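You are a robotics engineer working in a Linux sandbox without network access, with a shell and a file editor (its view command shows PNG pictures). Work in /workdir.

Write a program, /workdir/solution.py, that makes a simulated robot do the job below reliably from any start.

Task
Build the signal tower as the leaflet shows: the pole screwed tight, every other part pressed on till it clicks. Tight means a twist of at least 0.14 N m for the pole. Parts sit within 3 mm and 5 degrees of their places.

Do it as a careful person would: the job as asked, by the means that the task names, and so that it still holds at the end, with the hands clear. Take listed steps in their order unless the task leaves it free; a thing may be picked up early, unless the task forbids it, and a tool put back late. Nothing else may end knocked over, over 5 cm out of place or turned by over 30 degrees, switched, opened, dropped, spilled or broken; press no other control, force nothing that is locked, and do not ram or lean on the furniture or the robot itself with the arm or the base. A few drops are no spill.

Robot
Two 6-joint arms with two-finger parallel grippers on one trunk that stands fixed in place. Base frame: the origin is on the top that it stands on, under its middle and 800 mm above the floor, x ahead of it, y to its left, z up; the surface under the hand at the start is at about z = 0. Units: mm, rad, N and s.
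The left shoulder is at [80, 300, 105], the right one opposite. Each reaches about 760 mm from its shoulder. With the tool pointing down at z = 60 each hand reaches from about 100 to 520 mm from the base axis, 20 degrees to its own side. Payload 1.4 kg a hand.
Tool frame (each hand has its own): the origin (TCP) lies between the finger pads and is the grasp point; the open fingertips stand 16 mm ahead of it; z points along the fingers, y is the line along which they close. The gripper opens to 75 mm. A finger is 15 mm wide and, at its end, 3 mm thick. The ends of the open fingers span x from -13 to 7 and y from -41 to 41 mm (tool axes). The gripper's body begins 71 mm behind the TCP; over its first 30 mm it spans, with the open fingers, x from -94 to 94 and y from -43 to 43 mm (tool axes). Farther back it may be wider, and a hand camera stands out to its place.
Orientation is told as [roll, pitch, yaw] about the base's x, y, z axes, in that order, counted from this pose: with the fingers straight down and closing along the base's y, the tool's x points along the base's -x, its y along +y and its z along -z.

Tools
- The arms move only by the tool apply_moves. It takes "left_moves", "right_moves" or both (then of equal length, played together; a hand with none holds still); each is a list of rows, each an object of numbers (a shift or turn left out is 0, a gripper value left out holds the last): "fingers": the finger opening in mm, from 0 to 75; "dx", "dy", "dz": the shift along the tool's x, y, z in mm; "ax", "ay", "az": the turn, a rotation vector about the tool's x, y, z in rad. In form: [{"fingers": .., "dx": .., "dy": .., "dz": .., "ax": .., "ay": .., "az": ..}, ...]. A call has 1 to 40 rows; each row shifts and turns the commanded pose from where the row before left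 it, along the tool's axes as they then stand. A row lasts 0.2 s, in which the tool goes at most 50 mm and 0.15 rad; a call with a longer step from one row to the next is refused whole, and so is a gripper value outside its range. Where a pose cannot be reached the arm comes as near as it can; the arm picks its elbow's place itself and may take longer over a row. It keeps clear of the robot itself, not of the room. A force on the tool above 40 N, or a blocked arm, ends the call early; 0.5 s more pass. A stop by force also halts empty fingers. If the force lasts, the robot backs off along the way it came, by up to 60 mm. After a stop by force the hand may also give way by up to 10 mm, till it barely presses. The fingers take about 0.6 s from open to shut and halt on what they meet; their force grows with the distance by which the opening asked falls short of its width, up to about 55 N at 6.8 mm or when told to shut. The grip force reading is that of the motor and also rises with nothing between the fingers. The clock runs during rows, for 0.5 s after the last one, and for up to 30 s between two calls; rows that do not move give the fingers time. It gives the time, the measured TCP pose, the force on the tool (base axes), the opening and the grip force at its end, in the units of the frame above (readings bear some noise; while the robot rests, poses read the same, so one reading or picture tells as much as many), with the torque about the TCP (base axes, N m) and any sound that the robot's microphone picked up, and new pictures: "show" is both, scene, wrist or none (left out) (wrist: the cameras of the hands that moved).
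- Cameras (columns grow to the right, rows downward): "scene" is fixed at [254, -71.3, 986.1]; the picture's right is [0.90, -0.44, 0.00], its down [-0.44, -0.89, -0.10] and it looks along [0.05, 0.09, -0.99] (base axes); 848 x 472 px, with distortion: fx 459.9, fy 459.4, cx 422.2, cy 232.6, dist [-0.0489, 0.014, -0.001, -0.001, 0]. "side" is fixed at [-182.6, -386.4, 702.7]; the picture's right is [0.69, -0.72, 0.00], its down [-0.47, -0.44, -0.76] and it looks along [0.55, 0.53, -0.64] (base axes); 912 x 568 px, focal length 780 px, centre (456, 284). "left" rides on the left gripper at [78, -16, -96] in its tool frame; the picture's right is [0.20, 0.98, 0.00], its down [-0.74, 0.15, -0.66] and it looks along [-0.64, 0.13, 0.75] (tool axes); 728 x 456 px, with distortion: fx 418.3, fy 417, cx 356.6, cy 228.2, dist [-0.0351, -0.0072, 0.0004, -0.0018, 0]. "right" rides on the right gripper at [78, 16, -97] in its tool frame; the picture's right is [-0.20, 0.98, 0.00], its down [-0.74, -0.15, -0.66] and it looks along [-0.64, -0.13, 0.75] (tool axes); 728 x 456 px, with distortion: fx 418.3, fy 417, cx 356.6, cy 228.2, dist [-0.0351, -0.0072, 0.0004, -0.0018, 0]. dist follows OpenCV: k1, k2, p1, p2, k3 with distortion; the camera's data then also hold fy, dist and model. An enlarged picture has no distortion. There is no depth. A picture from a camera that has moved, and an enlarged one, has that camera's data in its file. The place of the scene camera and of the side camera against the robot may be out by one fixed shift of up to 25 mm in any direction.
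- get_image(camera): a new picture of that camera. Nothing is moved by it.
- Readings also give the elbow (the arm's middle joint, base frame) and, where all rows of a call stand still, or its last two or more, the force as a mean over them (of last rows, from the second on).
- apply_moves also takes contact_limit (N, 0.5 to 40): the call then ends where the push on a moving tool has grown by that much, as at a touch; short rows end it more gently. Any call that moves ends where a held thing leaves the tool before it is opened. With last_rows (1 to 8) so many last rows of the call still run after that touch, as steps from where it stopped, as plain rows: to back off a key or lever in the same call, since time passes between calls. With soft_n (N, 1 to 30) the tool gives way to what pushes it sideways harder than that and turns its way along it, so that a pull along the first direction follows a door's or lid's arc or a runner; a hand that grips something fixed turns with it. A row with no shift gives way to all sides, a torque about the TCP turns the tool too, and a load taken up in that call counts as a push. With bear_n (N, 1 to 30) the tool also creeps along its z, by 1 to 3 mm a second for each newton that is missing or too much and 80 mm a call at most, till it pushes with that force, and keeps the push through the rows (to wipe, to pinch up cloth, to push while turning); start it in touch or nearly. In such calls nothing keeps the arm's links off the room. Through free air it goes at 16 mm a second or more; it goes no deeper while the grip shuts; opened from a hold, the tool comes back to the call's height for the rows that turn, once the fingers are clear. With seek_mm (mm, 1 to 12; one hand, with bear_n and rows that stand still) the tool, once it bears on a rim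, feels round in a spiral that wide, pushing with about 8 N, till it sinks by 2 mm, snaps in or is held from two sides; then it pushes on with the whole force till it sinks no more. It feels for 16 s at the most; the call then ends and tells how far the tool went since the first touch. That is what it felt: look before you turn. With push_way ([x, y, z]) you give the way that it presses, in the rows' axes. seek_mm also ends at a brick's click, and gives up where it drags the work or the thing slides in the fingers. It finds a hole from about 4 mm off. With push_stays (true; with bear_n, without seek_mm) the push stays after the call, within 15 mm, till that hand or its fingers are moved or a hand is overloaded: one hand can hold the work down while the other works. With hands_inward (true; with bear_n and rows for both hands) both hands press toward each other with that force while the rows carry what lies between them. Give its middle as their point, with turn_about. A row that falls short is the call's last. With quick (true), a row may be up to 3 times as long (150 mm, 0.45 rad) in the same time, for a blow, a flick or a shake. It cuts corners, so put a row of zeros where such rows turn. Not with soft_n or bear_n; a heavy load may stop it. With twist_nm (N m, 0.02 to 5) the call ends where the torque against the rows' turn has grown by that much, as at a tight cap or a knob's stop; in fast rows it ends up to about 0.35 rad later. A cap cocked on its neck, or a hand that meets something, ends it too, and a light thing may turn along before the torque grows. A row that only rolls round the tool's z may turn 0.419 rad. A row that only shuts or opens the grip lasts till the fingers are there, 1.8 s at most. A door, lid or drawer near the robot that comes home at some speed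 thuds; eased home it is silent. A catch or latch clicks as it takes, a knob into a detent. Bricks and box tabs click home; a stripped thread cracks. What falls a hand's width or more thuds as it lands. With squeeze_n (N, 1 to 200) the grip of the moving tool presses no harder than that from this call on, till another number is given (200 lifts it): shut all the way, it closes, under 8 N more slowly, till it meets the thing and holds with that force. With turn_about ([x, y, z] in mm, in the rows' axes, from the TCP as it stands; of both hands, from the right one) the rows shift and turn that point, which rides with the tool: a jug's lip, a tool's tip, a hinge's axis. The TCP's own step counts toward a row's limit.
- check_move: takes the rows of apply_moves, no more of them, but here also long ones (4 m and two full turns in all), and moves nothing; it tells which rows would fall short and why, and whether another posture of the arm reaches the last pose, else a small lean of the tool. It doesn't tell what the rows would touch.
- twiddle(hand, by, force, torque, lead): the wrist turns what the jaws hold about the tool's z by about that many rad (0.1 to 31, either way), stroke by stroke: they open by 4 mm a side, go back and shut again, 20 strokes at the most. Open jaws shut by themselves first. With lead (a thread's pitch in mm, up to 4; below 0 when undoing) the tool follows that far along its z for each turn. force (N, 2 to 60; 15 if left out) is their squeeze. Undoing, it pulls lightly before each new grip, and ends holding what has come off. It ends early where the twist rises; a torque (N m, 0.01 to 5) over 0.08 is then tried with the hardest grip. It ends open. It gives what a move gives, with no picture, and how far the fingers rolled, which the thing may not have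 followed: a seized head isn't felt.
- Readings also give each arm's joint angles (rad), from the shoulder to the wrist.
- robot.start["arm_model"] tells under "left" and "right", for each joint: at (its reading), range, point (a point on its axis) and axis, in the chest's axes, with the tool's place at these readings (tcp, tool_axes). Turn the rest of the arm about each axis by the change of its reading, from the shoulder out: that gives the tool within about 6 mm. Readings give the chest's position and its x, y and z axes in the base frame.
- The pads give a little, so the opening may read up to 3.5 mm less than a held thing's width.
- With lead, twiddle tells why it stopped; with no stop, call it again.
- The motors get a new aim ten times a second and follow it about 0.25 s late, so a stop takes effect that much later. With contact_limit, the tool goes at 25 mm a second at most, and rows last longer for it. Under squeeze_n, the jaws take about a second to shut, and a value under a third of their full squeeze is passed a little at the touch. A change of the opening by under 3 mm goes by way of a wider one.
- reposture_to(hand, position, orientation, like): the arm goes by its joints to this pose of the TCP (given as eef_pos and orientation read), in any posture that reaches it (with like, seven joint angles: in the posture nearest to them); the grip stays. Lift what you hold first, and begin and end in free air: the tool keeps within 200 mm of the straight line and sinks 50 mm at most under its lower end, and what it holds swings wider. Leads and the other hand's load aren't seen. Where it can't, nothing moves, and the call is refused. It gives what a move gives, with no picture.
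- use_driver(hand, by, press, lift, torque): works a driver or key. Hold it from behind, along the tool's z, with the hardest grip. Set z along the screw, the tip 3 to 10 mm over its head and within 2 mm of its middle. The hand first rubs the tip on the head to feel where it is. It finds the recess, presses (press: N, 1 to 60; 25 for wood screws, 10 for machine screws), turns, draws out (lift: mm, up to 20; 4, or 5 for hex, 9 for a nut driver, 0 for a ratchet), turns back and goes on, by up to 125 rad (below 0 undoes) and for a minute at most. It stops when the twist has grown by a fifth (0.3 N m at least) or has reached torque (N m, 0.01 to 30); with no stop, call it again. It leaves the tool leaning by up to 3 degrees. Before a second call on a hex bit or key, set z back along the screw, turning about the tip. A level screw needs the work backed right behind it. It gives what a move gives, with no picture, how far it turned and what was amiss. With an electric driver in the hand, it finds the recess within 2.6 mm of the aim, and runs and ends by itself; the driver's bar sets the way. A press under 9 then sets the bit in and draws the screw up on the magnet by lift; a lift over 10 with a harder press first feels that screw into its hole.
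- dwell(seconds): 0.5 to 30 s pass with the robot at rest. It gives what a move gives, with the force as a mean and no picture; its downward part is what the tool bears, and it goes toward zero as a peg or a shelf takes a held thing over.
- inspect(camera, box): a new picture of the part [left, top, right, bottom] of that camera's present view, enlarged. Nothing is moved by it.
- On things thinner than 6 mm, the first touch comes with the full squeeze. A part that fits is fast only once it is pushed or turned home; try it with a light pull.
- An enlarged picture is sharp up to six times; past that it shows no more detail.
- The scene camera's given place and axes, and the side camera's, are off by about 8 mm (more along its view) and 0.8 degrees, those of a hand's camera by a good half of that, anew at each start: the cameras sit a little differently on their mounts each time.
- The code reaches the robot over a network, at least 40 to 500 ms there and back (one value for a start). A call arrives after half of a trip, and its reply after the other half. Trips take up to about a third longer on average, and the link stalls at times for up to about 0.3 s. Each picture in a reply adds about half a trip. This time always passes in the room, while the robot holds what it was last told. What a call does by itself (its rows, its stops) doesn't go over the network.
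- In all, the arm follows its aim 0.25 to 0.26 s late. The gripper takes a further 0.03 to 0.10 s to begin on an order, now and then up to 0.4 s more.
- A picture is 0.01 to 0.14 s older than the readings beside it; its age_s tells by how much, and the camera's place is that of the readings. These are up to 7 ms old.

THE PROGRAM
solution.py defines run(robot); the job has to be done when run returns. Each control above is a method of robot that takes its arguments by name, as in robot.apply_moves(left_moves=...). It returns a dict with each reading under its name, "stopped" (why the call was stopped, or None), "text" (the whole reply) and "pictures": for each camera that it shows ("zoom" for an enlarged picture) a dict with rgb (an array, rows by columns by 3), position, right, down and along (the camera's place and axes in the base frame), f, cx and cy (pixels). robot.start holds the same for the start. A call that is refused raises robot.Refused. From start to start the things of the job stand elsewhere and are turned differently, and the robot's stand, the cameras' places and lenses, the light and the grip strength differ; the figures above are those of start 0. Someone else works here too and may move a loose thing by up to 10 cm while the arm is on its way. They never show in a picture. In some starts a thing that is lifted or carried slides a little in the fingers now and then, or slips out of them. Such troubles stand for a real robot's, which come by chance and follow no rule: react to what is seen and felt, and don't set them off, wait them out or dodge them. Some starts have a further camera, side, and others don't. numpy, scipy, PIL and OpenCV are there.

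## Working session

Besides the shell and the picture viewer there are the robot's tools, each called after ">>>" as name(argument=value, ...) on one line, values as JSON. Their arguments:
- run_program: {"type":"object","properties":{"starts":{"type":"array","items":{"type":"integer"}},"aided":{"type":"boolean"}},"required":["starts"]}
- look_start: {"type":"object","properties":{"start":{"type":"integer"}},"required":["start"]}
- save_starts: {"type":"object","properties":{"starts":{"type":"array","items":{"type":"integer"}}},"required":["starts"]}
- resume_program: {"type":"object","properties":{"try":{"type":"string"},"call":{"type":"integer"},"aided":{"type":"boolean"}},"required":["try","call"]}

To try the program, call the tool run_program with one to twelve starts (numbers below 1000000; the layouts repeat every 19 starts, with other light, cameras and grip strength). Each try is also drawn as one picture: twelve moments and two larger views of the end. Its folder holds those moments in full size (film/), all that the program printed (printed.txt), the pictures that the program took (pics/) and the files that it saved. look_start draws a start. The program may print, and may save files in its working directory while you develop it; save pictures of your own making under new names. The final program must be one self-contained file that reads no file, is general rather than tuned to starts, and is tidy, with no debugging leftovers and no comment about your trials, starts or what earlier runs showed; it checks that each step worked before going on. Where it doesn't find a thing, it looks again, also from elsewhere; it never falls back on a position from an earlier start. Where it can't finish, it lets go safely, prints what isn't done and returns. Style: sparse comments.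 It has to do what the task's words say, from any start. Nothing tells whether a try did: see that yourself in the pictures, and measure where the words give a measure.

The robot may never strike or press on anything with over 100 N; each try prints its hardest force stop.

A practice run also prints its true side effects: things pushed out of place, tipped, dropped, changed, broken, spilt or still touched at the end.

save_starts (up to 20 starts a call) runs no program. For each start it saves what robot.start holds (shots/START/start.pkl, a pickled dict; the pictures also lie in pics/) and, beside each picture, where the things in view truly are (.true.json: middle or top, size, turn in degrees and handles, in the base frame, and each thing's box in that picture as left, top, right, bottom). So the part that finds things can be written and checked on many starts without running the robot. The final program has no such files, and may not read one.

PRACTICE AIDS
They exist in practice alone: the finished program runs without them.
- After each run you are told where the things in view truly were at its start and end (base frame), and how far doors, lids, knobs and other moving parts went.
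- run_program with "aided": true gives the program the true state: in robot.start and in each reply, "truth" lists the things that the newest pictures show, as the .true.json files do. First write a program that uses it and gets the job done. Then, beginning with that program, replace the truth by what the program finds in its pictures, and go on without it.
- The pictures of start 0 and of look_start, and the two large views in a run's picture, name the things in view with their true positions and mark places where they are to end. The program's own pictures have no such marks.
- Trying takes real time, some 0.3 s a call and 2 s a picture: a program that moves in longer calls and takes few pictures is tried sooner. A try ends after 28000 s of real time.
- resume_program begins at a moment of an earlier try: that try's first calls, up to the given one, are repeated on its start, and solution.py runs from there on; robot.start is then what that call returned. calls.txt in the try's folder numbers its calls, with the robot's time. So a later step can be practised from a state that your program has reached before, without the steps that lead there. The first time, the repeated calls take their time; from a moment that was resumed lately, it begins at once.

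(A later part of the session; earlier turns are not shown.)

>>> run_program(starts=[9,10,16,1,5,8,2,4,6], aided=true)

```text
start 9: the program ran to its end; ended at 1090 s after 564 calls; force stops 0; side effects: none; picture: runs/027_start9/film.png
truly, at the start (base frame, mm): tower foot middle [273.0, 16.0, 17.0], turned -138.0 degrees; pole middle [171.0, 171.0, 13.0], turned -94.0 degrees; terminal unit middle [373.0, 166.0, 31.0], turned 57.0 degrees; green plug-in lamp middle [545.0, 256.0, 8.0], turned 70.0 degrees; green lens middle [477.0, -229.0, 36.0], turned -17.0 degrees; yellow plug-in lamp middle [453.0, 318.0, 9.0], turned -171.0 degrees; yellow lens middle [186.0, -122.0, 25.0], turned -124.0 degrees; red plug-in lamp middle [276.0, 135.0, 16.0], turned -113.0 degrees; red lens middle [456.0, -89.0, 30.0], turned -153.0 degrees; top cover middle [267.0, 253.0, 22.0], turned -80.0 degrees; clear spacer middle [390.0, -345.0, 16.0], turned -90.0 degrees; power lead middle [355.0, -300.0, 10.0]; clear spacer middle [390.0, -345.0, 9.0], turned -90.0 degrees; two-stud link middle [465.0, -340.0, 8.0], turned -34.0 degrees; resistor module middle [363.0, -373.0, 10.0], turned 0.0 degrees; lamp board middle [365.0, 212.0, 12.0], turned -94.0 degrees
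truly, at the end (base frame, mm): tower foot middle [273.0, 16.0, 17.0], turned -138.0 degrees; pole middle [273.0, 16.0, 54.0], turned -96.0 degrees; terminal unit middle [273.0, 16.0, 92.0], turned 30.0 degrees; green plug-in lamp middle [273.0, 16.0, 118.0], turned 128.0 degrees; green lens middle [273.0, 16.0, 130.0], turned 35.0 degrees; yellow plug-in lamp middle [273.0, 16.0, 160.0], turned 61.0 degrees; yellow lens middle [273.0, 16.0, 172.0], turned -118.0 degrees; red plug-in lamp middle [273.0, 16.0, 203.0], turned -99.0 degrees; red lens middle [273.0, 16.0, 214.0], turned -125.0 degrees; top cover middle [273.0, 16.0, 241.0], turned -90.0 degrees; fan switch middle [251.0, 543.0, 24.0], slid to 0.0 (shut 0.0, open 6.0); fan switch module middle [251.0, 540.0, 16.0], turned -90.0 degrees; battery block middle [279.0, 582.0, 16.0], turned -90.0 degrees; speed knob middle [251.0, 484.0, 25.0], turned to -0.0 degrees (shut 0.0, open 180.0); fuse module middle [222.0, -429.0, 9.0], turned -90.0 degrees; speed control module middle [251.0, 484.0, 10.0], turned -90.0 degrees
truly, parts that move: speed knob turns from 0 (shut) to 180 (open) degrees: -0 at the start, -0 to -0 on the way, -0 at the end; fan switch slides from 0 (shut) to 6 (open) mm: 0 at the start, 0 to 0 on the way, 0 at the end; fan turns from 0 (shut) to 360 (open) degrees: -0 at the start, -0 to -0 on the way, -0 at the end; slide switch slides from 0 (shut) to 6 (open) mm: 0 at the start, 0 to 0 on the way, 0 at the end
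putting on the yellow lens: the fingers met something
The tower is built.

start 10: the program ran to its end; ended at 1110 s after 608 calls; force stops 0; side effects: none; picture: runs/027_start10/film.png
truly, at the start (base frame, mm): tower foot middle [385.0, 24.0, 17.0], turned 87.0 degrees; pole middle [176.0, 204.0, 12.0], turned 99.0 degrees; terminal unit middle [372.0, 246.0, 31.0], turned 152.0 degrees; green plug-in lamp middle [470.0, 362.0, 8.0], turned 39.0 degrees; green lens middle [483.0, -182.0, 36.0], turned 64.0 degrees; yellow plug-in lamp middle [467.0, 279.0, 28.0], turned -10.0 degrees; yellow lens middle [222.0, -60.0, 30.0], turned 58.0 degrees; red plug-in lamp middle [475.0, 201.0, 28.0], turned -67.0 degrees; red lens middle [320.0, -189.0, 36.0], turned 40.0 degrees; top cover middle [296.0, 324.0, 21.0], turned -130.0 degrees; clear spacer middle [390.0, -295.0, 16.0], turned -90.0 degrees; clear spacer middle [390.0, -295.0, 9.0], turned -90.0 degrees; white diode module middle [390.0, -351.0, 25.0], turned -90.0 degrees; resistor module middle [363.0, -323.0, 10.0], turned 0.0 degrees; power lead middle [355.0, -250.0, 10.0]; lamp board middle [349.0, 258.0, 12.0], turned -87.0 degrees
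truly, at the end (base frame, mm): tower foot middle [385.0, 24.0, 17.0], turned 87.0 degrees; pole middle [385.0, 24.0, 54.0], turned 142.0 degrees; terminal unit middle [385.0, 24.0, 92.0], turned 118.0 degrees; green plug-in lamp middle [385.0, 24.0, 118.0], turned -86.0 degrees; green lens middle [385.0, 24.0, 130.0], turned 78.0 degrees; yellow plug-in lamp middle [385.0, 24.0, 160.0], turned -42.0 degrees; yellow lens middle [385.0, 24.0, 172.0], turned 83.0 degrees; red plug-in lamp middle [385.0, 24.0, 203.0], turned -127.0 degrees; red lens middle [385.0, 24.0, 214.0], turned 63.0 degrees; top cover middle [385.0, 24.0, 241.0], turned -123.0 degrees; fan switch module middle [251.0, 590.0, 16.0], turned -90.0 degrees; speed knob middle [251.0, 534.0, 25.0], turned to -0.0 degrees (shut 0.0, open 180.0); speed control module middle [251.0, 534.0, 10.0], turned -90.0 degrees; battery block middle [279.0, 632.0, 16.0], turned -90.0 degrees; three-stud link middle [279.0, 506.0, 16.0], turned 0.0 degrees; three-stud link middle [307.0, 590.0, 16.0], turned -90.0 degrees
truly, parts that move: speed knob turns from 0 (shut) to 180 (open) degrees: -0 at the start, -0 to -0 on the way, -0 at the end; fan switch slides from 0 (shut) to 6 (open) mm: 0 at the start, 0 to 0 on the way, 0 at the end; fan turns from 0 (shut) to 360 (open) degrees: -0 at the start, -0 to -0 on the way, -0 at the end; slide switch slides from 0 (shut) to 6 (open) mm: 0 at the start, 0 to 0 on the way, 0 at the end
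putting on the pole: the fingers met something
putting on the red lamp: the fingers met something
The tower is built.

start 16: the program ran to its end; ended at 1895 s after 799 calls; force stops 0; side effects: none; picture: runs/027_start16/film.png
truly, at the start (base frame, mm): tower foot middle [227.0, 39.0, 17.0], turned -151.0 degrees; pole middle [139.0, 283.0, 12.0], turned -91.0 degrees; terminal unit middle [274.0, 297.0, 31.0], turned 160.0 degrees; green plug-in lamp middle [391.0, 351.0, 16.0], turned -99.0 degrees; green lens middle [307.0, -93.0, 36.0], turned 101.0 degrees; yellow plug-in lamp middle [423.0, 291.0, 28.0], turned 36.0 degrees; yellow lens middle [146.0, -220.0, 25.0], turned 126.0 degrees; red plug-in lamp middle [353.0, 225.0, 28.0], turned 175.0 degrees; red lens middle [451.0, -24.0, 25.0], turned -176.0 degrees; top cover middle [210.0, 224.0, 21.0], turned -89.0 degrees; two-stud link middle [415.0, -290.0, 8.0], turned -34.0 degrees; clear spacer middle [340.0, -295.0, 16.0], turned -90.0 degrees; two-stud link middle [442.0, -271.0, 7.0], turned 10.0 degrees; two-stud link middle [433.0, -335.0, 8.0], turned 178.0 degrees; clear spacer middle [340.0, -295.0, 9.0], turned -90.0 degrees; white diode module middle [340.0, -351.0, 25.0], turned -90.0 degrees
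truly, at the end (base frame, mm): tower foot middle [227.0, 39.0, 17.0], turned -151.0 degrees; pole middle [227.0, 39.0, 54.0], turned 45.0 degrees; terminal unit middle [227.0, 39.0, 92.0], turned 109.0 degrees; green plug-in lamp middle [227.0, 39.0, 118.0], turned 179.0 degrees; green lens middle [227.0, 39.0, 130.0], turned 131.0 degrees; yellow plug-in lamp middle [227.0, 39.0, 160.0], turned -26.0 degrees; yellow lens middle [120.0, -259.0, 24.0], turned -123.0 degrees; red plug-in lamp middle [353.0, 225.0, 28.0], turned 175.0 degrees; red lens middle [451.0, -24.0, 25.0], turned -176.0 degrees; top cover middle [210.0, 224.0, 21.0], turned -89.0 degrees; fan switch module middle [201.0, 590.0, 16.0], turned -90.0 degrees; speed knob middle [201.0, 534.0, 25.0], turned to -0.0 degrees (shut 0.0, open 180.0); battery block middle [229.0, 632.0, 16.0], turned -90.0 degrees; speed control module middle [201.0, 534.0, 10.0], turned -90.0 degrees; three-stud link middle [257.0, 590.0, 16.0], turned -90.0 degrees; three-stud link middle [229.0, 506.0, 16.0], turned 0.0 degrees
truly, parts that move: speed knob turns from 0 (shut) to 180 (open) degrees: -0 at the start, -0 to -0 on the way, -0 at the end; fan switch slides from 0 (shut) to 6 (open) mm: 0 at the start, 0 to 0 on the way, 0 at the end; fan turns from 0 (shut) to 360 (open) degrees: -0 at the start, -0 to -0 on the way, -0 at the end; slide switch slides from 0 (shut) to 6 (open) mm: 0 at the start, 0 to 0 on the way, 0 at the end
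putting on the pole: stopped in row 6 (left hand): the held thing left the tool; the commanded pose is now the measured one
putting on the pole: a pose is out of reach
putting on the pole: a pose is out of reach
putting on the pole: the fingers met something
putting on the pole: a pose is out of reach
putting on the yellow lens: stopped in row 7 (right hand): the held thing left the tool; the commanded pose is now the measured one
putting on the yellow lens: it can't be turned the right way round
putting on the yellow lens: a pose is out of reach
putting on the yellow lens: it can't be turned the right way round
putting on the yellow lens: it can't be turned the right way round
putting on the yellow lens: no hand can get at it
putting on the yellow lens: no hand can get at it
putting on the yellow lens: no hand can get at it
putting on the yellow lens: no hand can get at it
putting on the yellow lens: no hand can get at it
Not done: putting on the yellow lens, putting on the red lamp, putting on the red lens, putting on the top cover

start 1: the program ran to its end; ended at 1036 s after 526 calls; force stops 0; side effects: none; picture: runs/027_start1/film.png
truly, at the start (base frame, mm): tower foot middle [275.0, 13.0, 17.0], turned -90.0 degrees; pole middle [295.0, 275.0, 43.0], turned 170.0 degrees; terminal unit middle [314.0, 136.0, 26.0], turned 63.0 degrees; green plug-in lamp middle [383.0, 152.0, 28.0], turned 176.0 degrees; green lens middle [425.0, -5.0, 24.0], turned 72.0 degrees; yellow plug-in lamp middle [413.0, 277.0, 20.0], turned 87.0 degrees; yellow lens middle [179.0, -87.0, 24.0], turned 79.0 degrees; red plug-in lamp middle [403.0, 226.0, 20.0], turned -99.0 degrees; red lens middle [329.0, -94.0, 30.0], turned 150.0 degrees; top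 cover middle [233.0, 150.0, 17.0], turned 53.0 degrees; two-stud link middle [415.0, -340.0, 8.0], turned -34.0 degrees; two-stud link middle [442.0, -321.0, 7.0], turned 10.0 degrees; clear spacer middle [340.0, -345.0, 16.0], turned -90.0 degrees; power lead middle [305.0, -300.0, 10.0]; two-stud link middle [433.0, -385.0, 8.0], turned 178.0 degrees; white diode module middle [340.0, -401.0, 25.0], turned -90.0 degrees
truly, at the end (base frame, mm): tower foot middle [275.0, 13.0, 17.0], turned -90.0 degrees; pole middle [275.0, 13.0, 54.0], turned 128.0 degrees; terminal unit middle [275.0, 13.0, 92.0], turned 79.0 degrees; green plug-in lamp middle [275.0, 13.0, 118.0], turned 142.0 degrees; green lens middle [275.0, 13.0, 130.0], turned 67.0 degrees; yellow plug-in lamp middle [275.0, 13.0, 160.0], turned -43.0 degrees; yellow lens middle [275.0, 13.0, 172.0], turned 98.0 degrees; red plug-in lamp middle [275.0, 13.0, 203.0], turned -91.0 degrees; red lens middle [275.0, 13.0, 214.0], turned 132.0 degrees; top cover middle [275.0, 13.0, 241.0], turned 65.0 degrees; fan switch middle [201.0, 543.0, 24.0], slid to 0.0 (shut 0.0, open 6.0); fan switch module middle [201.0, 540.0, 16.0], turned -90.0 degrees; battery block middle [229.0, 582.0, 16.0], turned -90.0 degrees; speed knob middle [201.0, 484.0, 25.0], turned to -0.0 degrees (shut 0.0, open 180.0); speed control module middle [201.0, 484.0, 10.0], turned -90.0 degrees; three-stud link middle [257.0, 540.0, 16.0], turned -90.0 degrees
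truly, parts that move: fan turns from 0 (shut) to 360 (open) degrees: -0 at the start, -0 to -0 on the way, -0 at the end; speed knob turns from 0 (shut) to 180 (open) degrees: -0 at the start, -0 to -0 on the way, -0 at the end; fan switch slides from 0 (shut) to 6 (open) mm: 0 at the start, 0 to 0 on the way, 0 at the end; slide switch slides from 0 (shut) to 6 (open) mm: 0 at the start, 0 to 0 on the way, 0 at the end
The tower is built.

start 5: the program ran to its end; ended at 1212 s after 610 calls; force stops 0; side effects: none; picture: runs/027_start5/film.png
truly, at the start (base frame, mm): tower foot middle [224.0, 77.0, 17.0], turned -5.0 degrees; pole middle [483.0, 278.0, 43.0], turned 86.0 degrees; terminal unit middle [387.0, 299.0, 31.0], turned 145.0 degrees; green plug-in lamp middle [344.0, 395.0, 16.0], turned 8.0 degrees; green lens middle [173.0, -129.0, 25.0], turned -92.0 degrees; yellow plug-in lamp middle [384.0, 362.0, 28.0], turned -130.0 degrees; yellow lens middle [278.0, -44.0, 36.0], turned 102.0 degrees; red plug-in lamp middle [460.0, 345.0, 28.0], turned -20.0 degrees; red lens middle [466.0, 31.0, 24.0], turned -101.0 degrees; top cover middle [208.0, 284.0, 18.0], turned -75.0 degrees; white diode module middle [390.0, -301.0, 25.0], turned -90.0 degrees; two-stud link middle [390.0, -343.0, 16.0], turned -90.0 degrees; clear spacer middle [390.0, -245.0, 16.0], turned -90.0 degrees; resistor module middle [363.0, -273.0, 10.0], turned 0.0 degrees; lamp board middle [355.0, 314.0, 12.0], turned -89.0 degrees; clear spacer middle [390.0, -245.0, 9.0], turned -90.0 degrees
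truly, at the end (base frame, mm): tower foot middle [224.0, 77.0, 17.0], turned -5.0 degrees; pole middle [224.0, 77.0, 54.0], turned 36.0 degrees; terminal unit middle [224.0, 77.0, 92.0], turned 88.0 degrees; green plug-in lamp middle [224.0, 77.0, 118.0], turned -116.0 degrees; green lens middle [224.0, 77.0, 130.0], turned 151.0 degrees; yellow plug-in lamp middle [224.0, 77.0, 160.0], turned -167.0 degrees; yellow lens middle [224.0, 77.0, 172.0], turned 125.0 degrees; red plug-in lamp middle [224.0, 77.0, 203.0], turned -84.0 degrees; red lens middle [224.0, 77.0, 214.0], turned -70.0 degrees; top cover middle [224.0, 77.0, 241.0], turned -170.0 degrees; speed knob middle [251.0, 584.0, 25.0], turned to -0.0 degrees (shut 0.0, open 180.0); fan switch module middle [251.0, 640.0, 16.0], turned -90.0 degrees; speed control module middle [251.0, 584.0, 10.0], turned -90.0 degrees; three-stud link middle [279.0, 556.0, 16.0], turned 0.0 degrees; battery block middle [279.0, 682.0, 16.0], turned -90.0 degrees; reed switch module middle [251.0, 472.0, 16.0], turned -90.0 degrees
truly, parts that move: fan turns from 0 (shut) to 360 (open) degrees: -0 at the start, -0 to -0 on the way, -0 at the end; speed knob turns from 0 (shut) to 180 (open) degrees: -0 at the start, -0 to -0 on the way, -0 at the end; fan switch slides from 0 (shut) to 6 (open) mm: 0 at the start, 0 to 0 on the way, 0 at the end; slide switch slides from 0 (shut) to 6 (open) mm: 0 at the start, 0 to 0 on the way, 0 at the end
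putting on the yellow lamp: it is not in sight
putting on the top cover: a pose is out of reach
The tower is built.

start 8: the program ran to its end; ended at 1071 s after 518 calls; force stops 0; side effects: none; picture: runs/027_start8/film.png
truly, at the start (base frame, mm): tower foot middle [240.0, 44.0, 17.0], turned -40.0 degrees; pole middle [316.0, 296.0, 43.0], turned 30.0 degrees; terminal unit middle [233.0, 328.0, 28.0], turned 75.0 degrees; green plug-in lamp middle [407.0, 188.0, 28.0], turned -106.0 degrees; green lens middle [407.0, 48.0, 24.0], turned -136.0 degrees; yellow plug-in lamp middle [488.0, 215.0, 28.0], turned 119.0 degrees; yellow lens middle [358.0, -94.0, 36.0], turned -78.0 degrees; red plug-in lamp middle [511.0, 299.0, 16.0], turned -24.0 degrees; red lens middle [343.0, -191.0, 36.0], turned -76.0 degrees; top cover middle [386.0, 264.0, 21.0], turned 121.0 degrees; clear spacer middle [390.0, -295.0, 16.0], turned -90.0 degrees; clear spacer middle [390.0, -295.0, 9.0], turned -90.0 degrees; white diode module middle [390.0, -351.0, 25.0], turned -90.0 degrees; lamp board middle [362.0, 252.0, 12.0], turned -88.0 degrees; resistor module middle [363.0, -323.0, 10.0], turned 0.0 degrees; power lead middle [355.0, -250.0, 10.0]
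truly, at the end (base frame, mm): tower foot middle [240.0, 44.0, 17.0], turned -40.0 degrees; pole middle [240.0, 44.0, 54.0], turned -20.0 degrees; terminal unit middle [240.0, 44.0, 92.0], turned -25.0 degrees; green plug-in lamp middle [240.0, 44.0, 118.0], turned -148.0 degrees; green lens middle [240.0, 44.0, 130.0], turned -119.0 degrees; yellow plug-in lamp middle [240.0, 44.0, 160.0], turned 76.0 degrees; yellow lens middle [240.0, 44.0, 172.0], turned -48.0 degrees; red plug-in lamp middle [240.0, 44.0, 203.0], turned -66.0 degrees; red lens middle [240.0, 44.0, 214.0], turned -70.0 degrees; top cover middle [240.0, 44.0, 241.0], turned 80.0 degrees; fan switch module middle [251.0, 590.0, 16.0], turned -90.0 degrees; speed knob middle [251.0, 534.0, 25.0], turned to -0.0 degrees (shut 0.0, open 180.0); speed control module middle [251.0, 534.0, 10.0], turned -90.0 degrees; battery block middle [279.0, 632.0, 16.0], turned -90.0 degrees; three-stud link middle [279.0, 506.0, 16.0], turned 0.0 degrees; three-stud link middle [307.0, 590.0, 16.0], turned -90.0 degrees
truly, parts that move: fan turns from 0 (shut) to 360 (open) degrees: -0 at the start, -0 to -0 on the way, -0 at the end; speed knob turns from 0 (shut) to 180 (open) degrees: -0 at the start, -0 to -0 on the way, -0 at the end; fan switch slides from 0 (shut) to 6 (open) mm: 0 at the start, 0 to 0 on the way, 0 at the end; slide switch slides from 0 (shut) to 6 (open) mm: 0 at the start, 0 to 0 on the way, 0 at the end
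The tower is built.

start 2: the program ran to its end; ended at 1061 s after 554 calls; force stops 0; side effects: none; picture: runs/027_start2/film.png
truly, at the start (base frame, mm): tower foot middle [449.0, 74.0, 17.0], turned -95.0 degrees; pole middle [231.0, 327.0, 43.0], turned -45.0 degrees; terminal unit middle [281.0, 208.0, 31.0], turned -176.0 degrees; green plug-in lamp middle [230.0, 230.0, 28.0], turned 39.0 degrees; green lens middle [438.0, -58.0, 31.0], turned -172.0 degrees; yellow plug-in lamp middle [385.0, 297.0, 28.0], turned 68.0 degrees; yellow lens middle [269.0, -113.0, 36.0], turned 23.0 degrees; red plug-in lamp middle [374.0, 204.0, 28.0], turned 43.0 degrees; red lens middle [256.0, 1.0, 24.0], turned 161.0 degrees; top cover middle [329.0, 307.0, 21.0], turned 19.0 degrees; clear spacer middle [390.0, -295.0, 16.0], turned -90.0 degrees; clear spacer middle [390.0, -295.0, 9.0], turned -90.0 degrees; white diode module middle [390.0, -351.0, 25.0], turned -90.0 degrees; resistor module middle [363.0, -323.0, 10.0], turned 0.0 degrees; power lead middle [355.0, -250.0, 10.0]; two-stud link middle [465.0, -290.0, 8.0], turned -34.0 degrees
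truly, at the end (base frame, mm): tower foot middle [449.0, 74.0, 17.0], turned -95.0 degrees; pole middle [449.0, 74.0, 54.0], turned -105.0 degrees; terminal unit middle [449.0, 74.0, 92.0], turned 175.0 degrees; green plug-in lamp middle [449.0, 74.0, 118.0], turned 3.0 degrees; green lens middle [449.0, 74.0, 130.0], turned 153.0 degrees; yellow plug-in lamp middle [449.0, 74.0, 160.0], turned 42.0 degrees; yellow lens middle [449.0, 74.0, 172.0], turned 48.0 degrees; red plug-in lamp middle [449.0, 74.0, 203.0], turned 50.0 degrees; red lens middle [449.0, 74.0, 214.0], turned -178.0 degrees; top cover middle [449.0, 74.0, 241.0], turned 9.0 degrees; fan switch module middle [251.0, 590.0, 16.0], turned -90.0 degrees; speed knob middle [251.0, 534.0, 25.0], turned to -0.0 degrees (shut 0.0, open 180.0); speed control module middle [251.0, 534.0, 10.0], turned -90.0 degrees; battery block middle [279.0, 632.0, 16.0], turned -90.0 degrees; three-stud link middle [307.0, 590.0, 16.0], turned -90.0 degrees; three-stud link middle [279.0, 506.0, 16.0], turned 0.0 degrees
truly, parts that move: speed knob turns from 0 (shut) to 180 (open) degrees: -0 at the start, -0 to -0 on the way, -0 at the end; fan switch slides from 0 (shut) to 6 (open) mm: 0 at the start, 0 to 0 on the way, 0 at the end; fan turns from 0 (shut) to 360 (open) degrees: -0 at the start, -0 to -0 on the way, -0 at the end; slide switch slides from 0 (shut) to 6 (open) mm: 0 at the start, 0 to 0 on the way, 0 at the end
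The tower is built.

start 4: the program ran to its end; ended at 999 s after 551 calls; force stops 0; side effects: none; picture: runs/027_start4/film.png
truly, at the start (base frame, mm): tower foot middle [359.0, 126.0, 17.0], turned -92.0 degrees; pole middle [471.0, 196.0, 13.0], turned -178.0 degrees; terminal unit middle [229.0, 377.0, 31.0], turned 115.0 degrees; green plug-in lamp middle [247.0, 232.0, 16.0], turned 79.0 degrees; green lens middle [481.0, 83.0, 24.0], turned -144.0 degrees; yellow plug-in lamp middle [468.0, 321.0, 28.0], turned -54.0 degrees; yellow lens middle [215.0, 74.0, 24.0], turned 25.0 degrees; red plug-in lamp middle [478.0, 375.0, 28.0], turned -166.0 degrees; red lens middle [436.0, 0.0, 30.0], turned -21.0 degrees; top cover middle [270.0, 286.0, 21.0], turned -90.0 degrees; white diode module middle [390.0, -301.0, 25.0], turned -90.0 degrees; two-stud link middle [390.0, -343.0, 16.0], turned -90.0 degrees; clear spacer middle [390.0, -245.0, 16.0], turned -90.0 degrees; resistor module middle [363.0, -273.0, 10.0], turned 0.0 degrees; lamp board middle [360.0, 316.0, 12.0], turned -90.0 degrees; clear spacer middle [390.0, -245.0, 9.0], turned -90.0 degrees
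truly, at the end (base frame, mm): tower foot middle [359.0, 127.0, 17.0], turned -92.0 degrees; pole middle [359.0, 127.0, 54.0], turned 106.0 degrees; terminal unit middle [359.0, 127.0, 92.0], turned 50.0 degrees; green plug-in lamp middle [359.0, 127.0, 118.0], turned 108.0 degrees; green lens middle [359.0, 127.0, 130.0], turned 171.0 degrees; yellow plug-in lamp middle [359.0, 127.0, 160.0], turned -92.0 degrees; yellow lens middle [359.0, 127.0, 172.0], turned 46.0 degrees; red plug-in lamp middle [359.0, 127.0, 203.0], turned 153.0 degrees; red lens middle [359.0, 127.0, 214.0], turned -57.0 degrees; top cover middle [359.0, 127.0, 241.0], turned -87.0 degrees; speed knob middle [251.0, 584.0, 25.0], turned to -0.0 degrees (shut 0.0, open 180.0); fan switch module middle [251.0, 640.0, 16.0], turned -90.0 degrees; speed control module middle [251.0, 584.0, 10.0], turned -90.0 degrees; three-stud link middle [279.0, 556.0, 16.0], turned 0.0 degrees; battery block middle [279.0, 682.0, 16.0], turned -90.0 degrees; reed switch module middle [251.0, 472.0, 16.0], turned -90.0 degrees
truly, parts that move: speed knob turns from 0 (shut) to 180 (open) degrees: -0 at the start, -0 to -0 on the way, -0 at the end; fan switch slides from 0 (shut) to 6 (open) mm: 0 at the start, 0 to 0 on the way, 0 at the end; slide switch slides from 0 (shut) to 6 (open) mm: 0 at the start, 0 to 0 on the way, 0 at the end; fan turns from 0 (shut) to 360 (open) degrees: -0 at the start, -0 to -0 on the way, -0 at the end
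The tower is built.

start 6: the program ran to its end; ended at 1136 s after 520 calls; force stops 0; side effects: none; picture: runs/027_start6/film.png
truly, at the start (base frame, mm): tower foot middle [236.0, -18.0, 17.0], turned -108.0 degrees; pole middle [403.0, 172.0, 43.0], turned 118.0 degrees; terminal unit middle [278.0, 161.0, 31.0], turned 77.0 degrees; green plug-in lamp middle [257.0, 317.0, 10.0], turned -179.0 degrees; green lens middle [425.0, -93.0, 24.0], turned -168.0 degrees; yellow plug-in lamp middle [286.0, 226.0, 28.0], turned -78.0 degrees; yellow lens middle [402.0, 49.0, 24.0], turned -148.0 degrees; red plug-in lamp middle [183.0, 146.0, 16.0], turned 107.0 degrees; red lens middle [297.0, -190.0, 36.0], turned -92.0 degrees; top cover middle [193.0, 195.0, 21.0], turned -90.0 degrees; two-stud link middle [415.0, -340.0, 8.0], turned -34.0 degrees; two-stud link middle [442.0, -321.0, 7.0], turned 10.0 degrees; clear spacer middle [340.0, -345.0, 16.0], turned -90.0 degrees; clear spacer middle [340.0, -345.0, 9.0], turned -90.0 degrees; power lead middle [305.0, -300.0, 10.0]; two-stud link middle [433.0, -385.0, 8.0], turned 178.0 degrees
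truly, at the end (base frame, mm): tower foot middle [236.0, -18.0, 17.0], turned -108.0 degrees; pole middle [236.0, -18.0, 54.0], turned 75.0 degrees; terminal unit middle [236.0, -18.0, 92.0], turned 46.0 degrees; green plug-in lamp middle [236.0, -18.0, 118.0], turned -38.0 degrees; green lens middle [236.0, -18.0, 130.0], turned -150.0 degrees; yellow plug-in lamp middle [236.0, -18.0, 160.0], turned -85.0 degrees; yellow lens middle [236.0, -18.0, 172.0], turned -177.0 degrees; red plug-in lamp middle [236.0, -18.0, 203.0], turned 92.0 degrees; red lens middle [236.0, -18.0, 214.0], turned -61.0 degrees; top cover middle [236.0, -18.0, 241.0], turned -99.0 degrees; fan switch module middle [201.0, 540.0, 16.0], turned -90.0 degrees; battery block middle [229.0, 582.0, 16.0], turned -90.0 degrees; speed knob middle [201.0, 484.0, 25.0], turned to 0.0 degrees (shut 0.0, open 180.0); fuse module middle [172.0, -429.0, 9.0], turned -90.0 degrees; buzzer module middle [228.0, -457.0, 9.0], turned -180.0 degrees; speed control module middle [201.0, 484.0, 10.0], turned -90.0 degrees
truly, parts that move: fan turns from 0 (shut) to 360 (open) degrees: -0 at the start, -0 to -0 on the way, -0 at the end; speed knob turns from 0 (shut) to 180 (open) degrees: 0 at the start, 0 to 0 on the way, 0 at the end; slide switch slides from 0 (shut) to 6 (open) mm: 0 at the start, 0 to 0 on the way, 0 at the end; fan switch slides from 0 (shut) to 6 (open) mm: 0 at the start, 0 to 0 on the way, 0 at the end
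The tower is built.
```

```bash
cd /workdir && ls && wc -l src/*.py && ls runs | tail -30
```

```text
__pycache__
an21.py
an22.py
an23.py
an24.py
an25.py
an26.py
an27.py
an28.py
an29.py
an30.py
an31.py
an32.py
an33.py
an34.py
an35.py
an36.py
an37.py
an38.py
an39.py
an40.py
an41.py
an42.py
an43.py
an44.py
an45.py
an46.py
an47.py
an48.py
an49.py
an50.py
an51.py
an52.py
an53.py
an54.py
an55.py
an56.py
an57.py
an58.py
an59.py
an60.py
an61.py
an62.py
an63.py
an64.py
an65.py
an66.py
an67.py
an68.py
an_cover.py
an_hold.py
an_home.py
an_plan2.py
an_plan3.py
an_self.py
an_self2.py
an_self3.py
an_self4.py
an_self5.py
blocks.pkl
cal.pkl
cal0.pkl
cal2.pkl
cal3.pkl
cal4.pkl
cand16.pkl
covers.pkl
data.py
e1.py
e2.py
e3.py
e4.py
e5.py
e6.py
ed.py
exp_self.py
exp_self2.py
exp_self3.py
fake.py
fits.pkl
hand.pkl
lib.py
mk.sh
off.py
old
pics
pol1.pkl
pol5.pkl
runs
see.py
shifts.pkl
shots
show.py
solution.py
src
src_025
start0
tips.pkl
tools.py
tops.pkl
tr.sh
v
  115 src/a_geometry.py
  126 src/b_shapes.py
  380 src/c_vision.py
  182 src/d_arm.py
  179 src/e_world.py
  190 src/f_plan.py
  445 src/g_build.py
  102 src/xdev.py
 1719 total
022_start13
022_start14
022_start15
022_start16
022_start17
022_start18
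022_start5
022_start8
022_start9
023_start16
024_start16
025_start10
025_start11
025_start12
025_start13
025_start15
025_start16
025_start17
025_start18
025_start9
026_start16
027_start1
027_start10
027_start16
027_start2
027_start4
027_start5
027_start6
027_start8
027_start9
```

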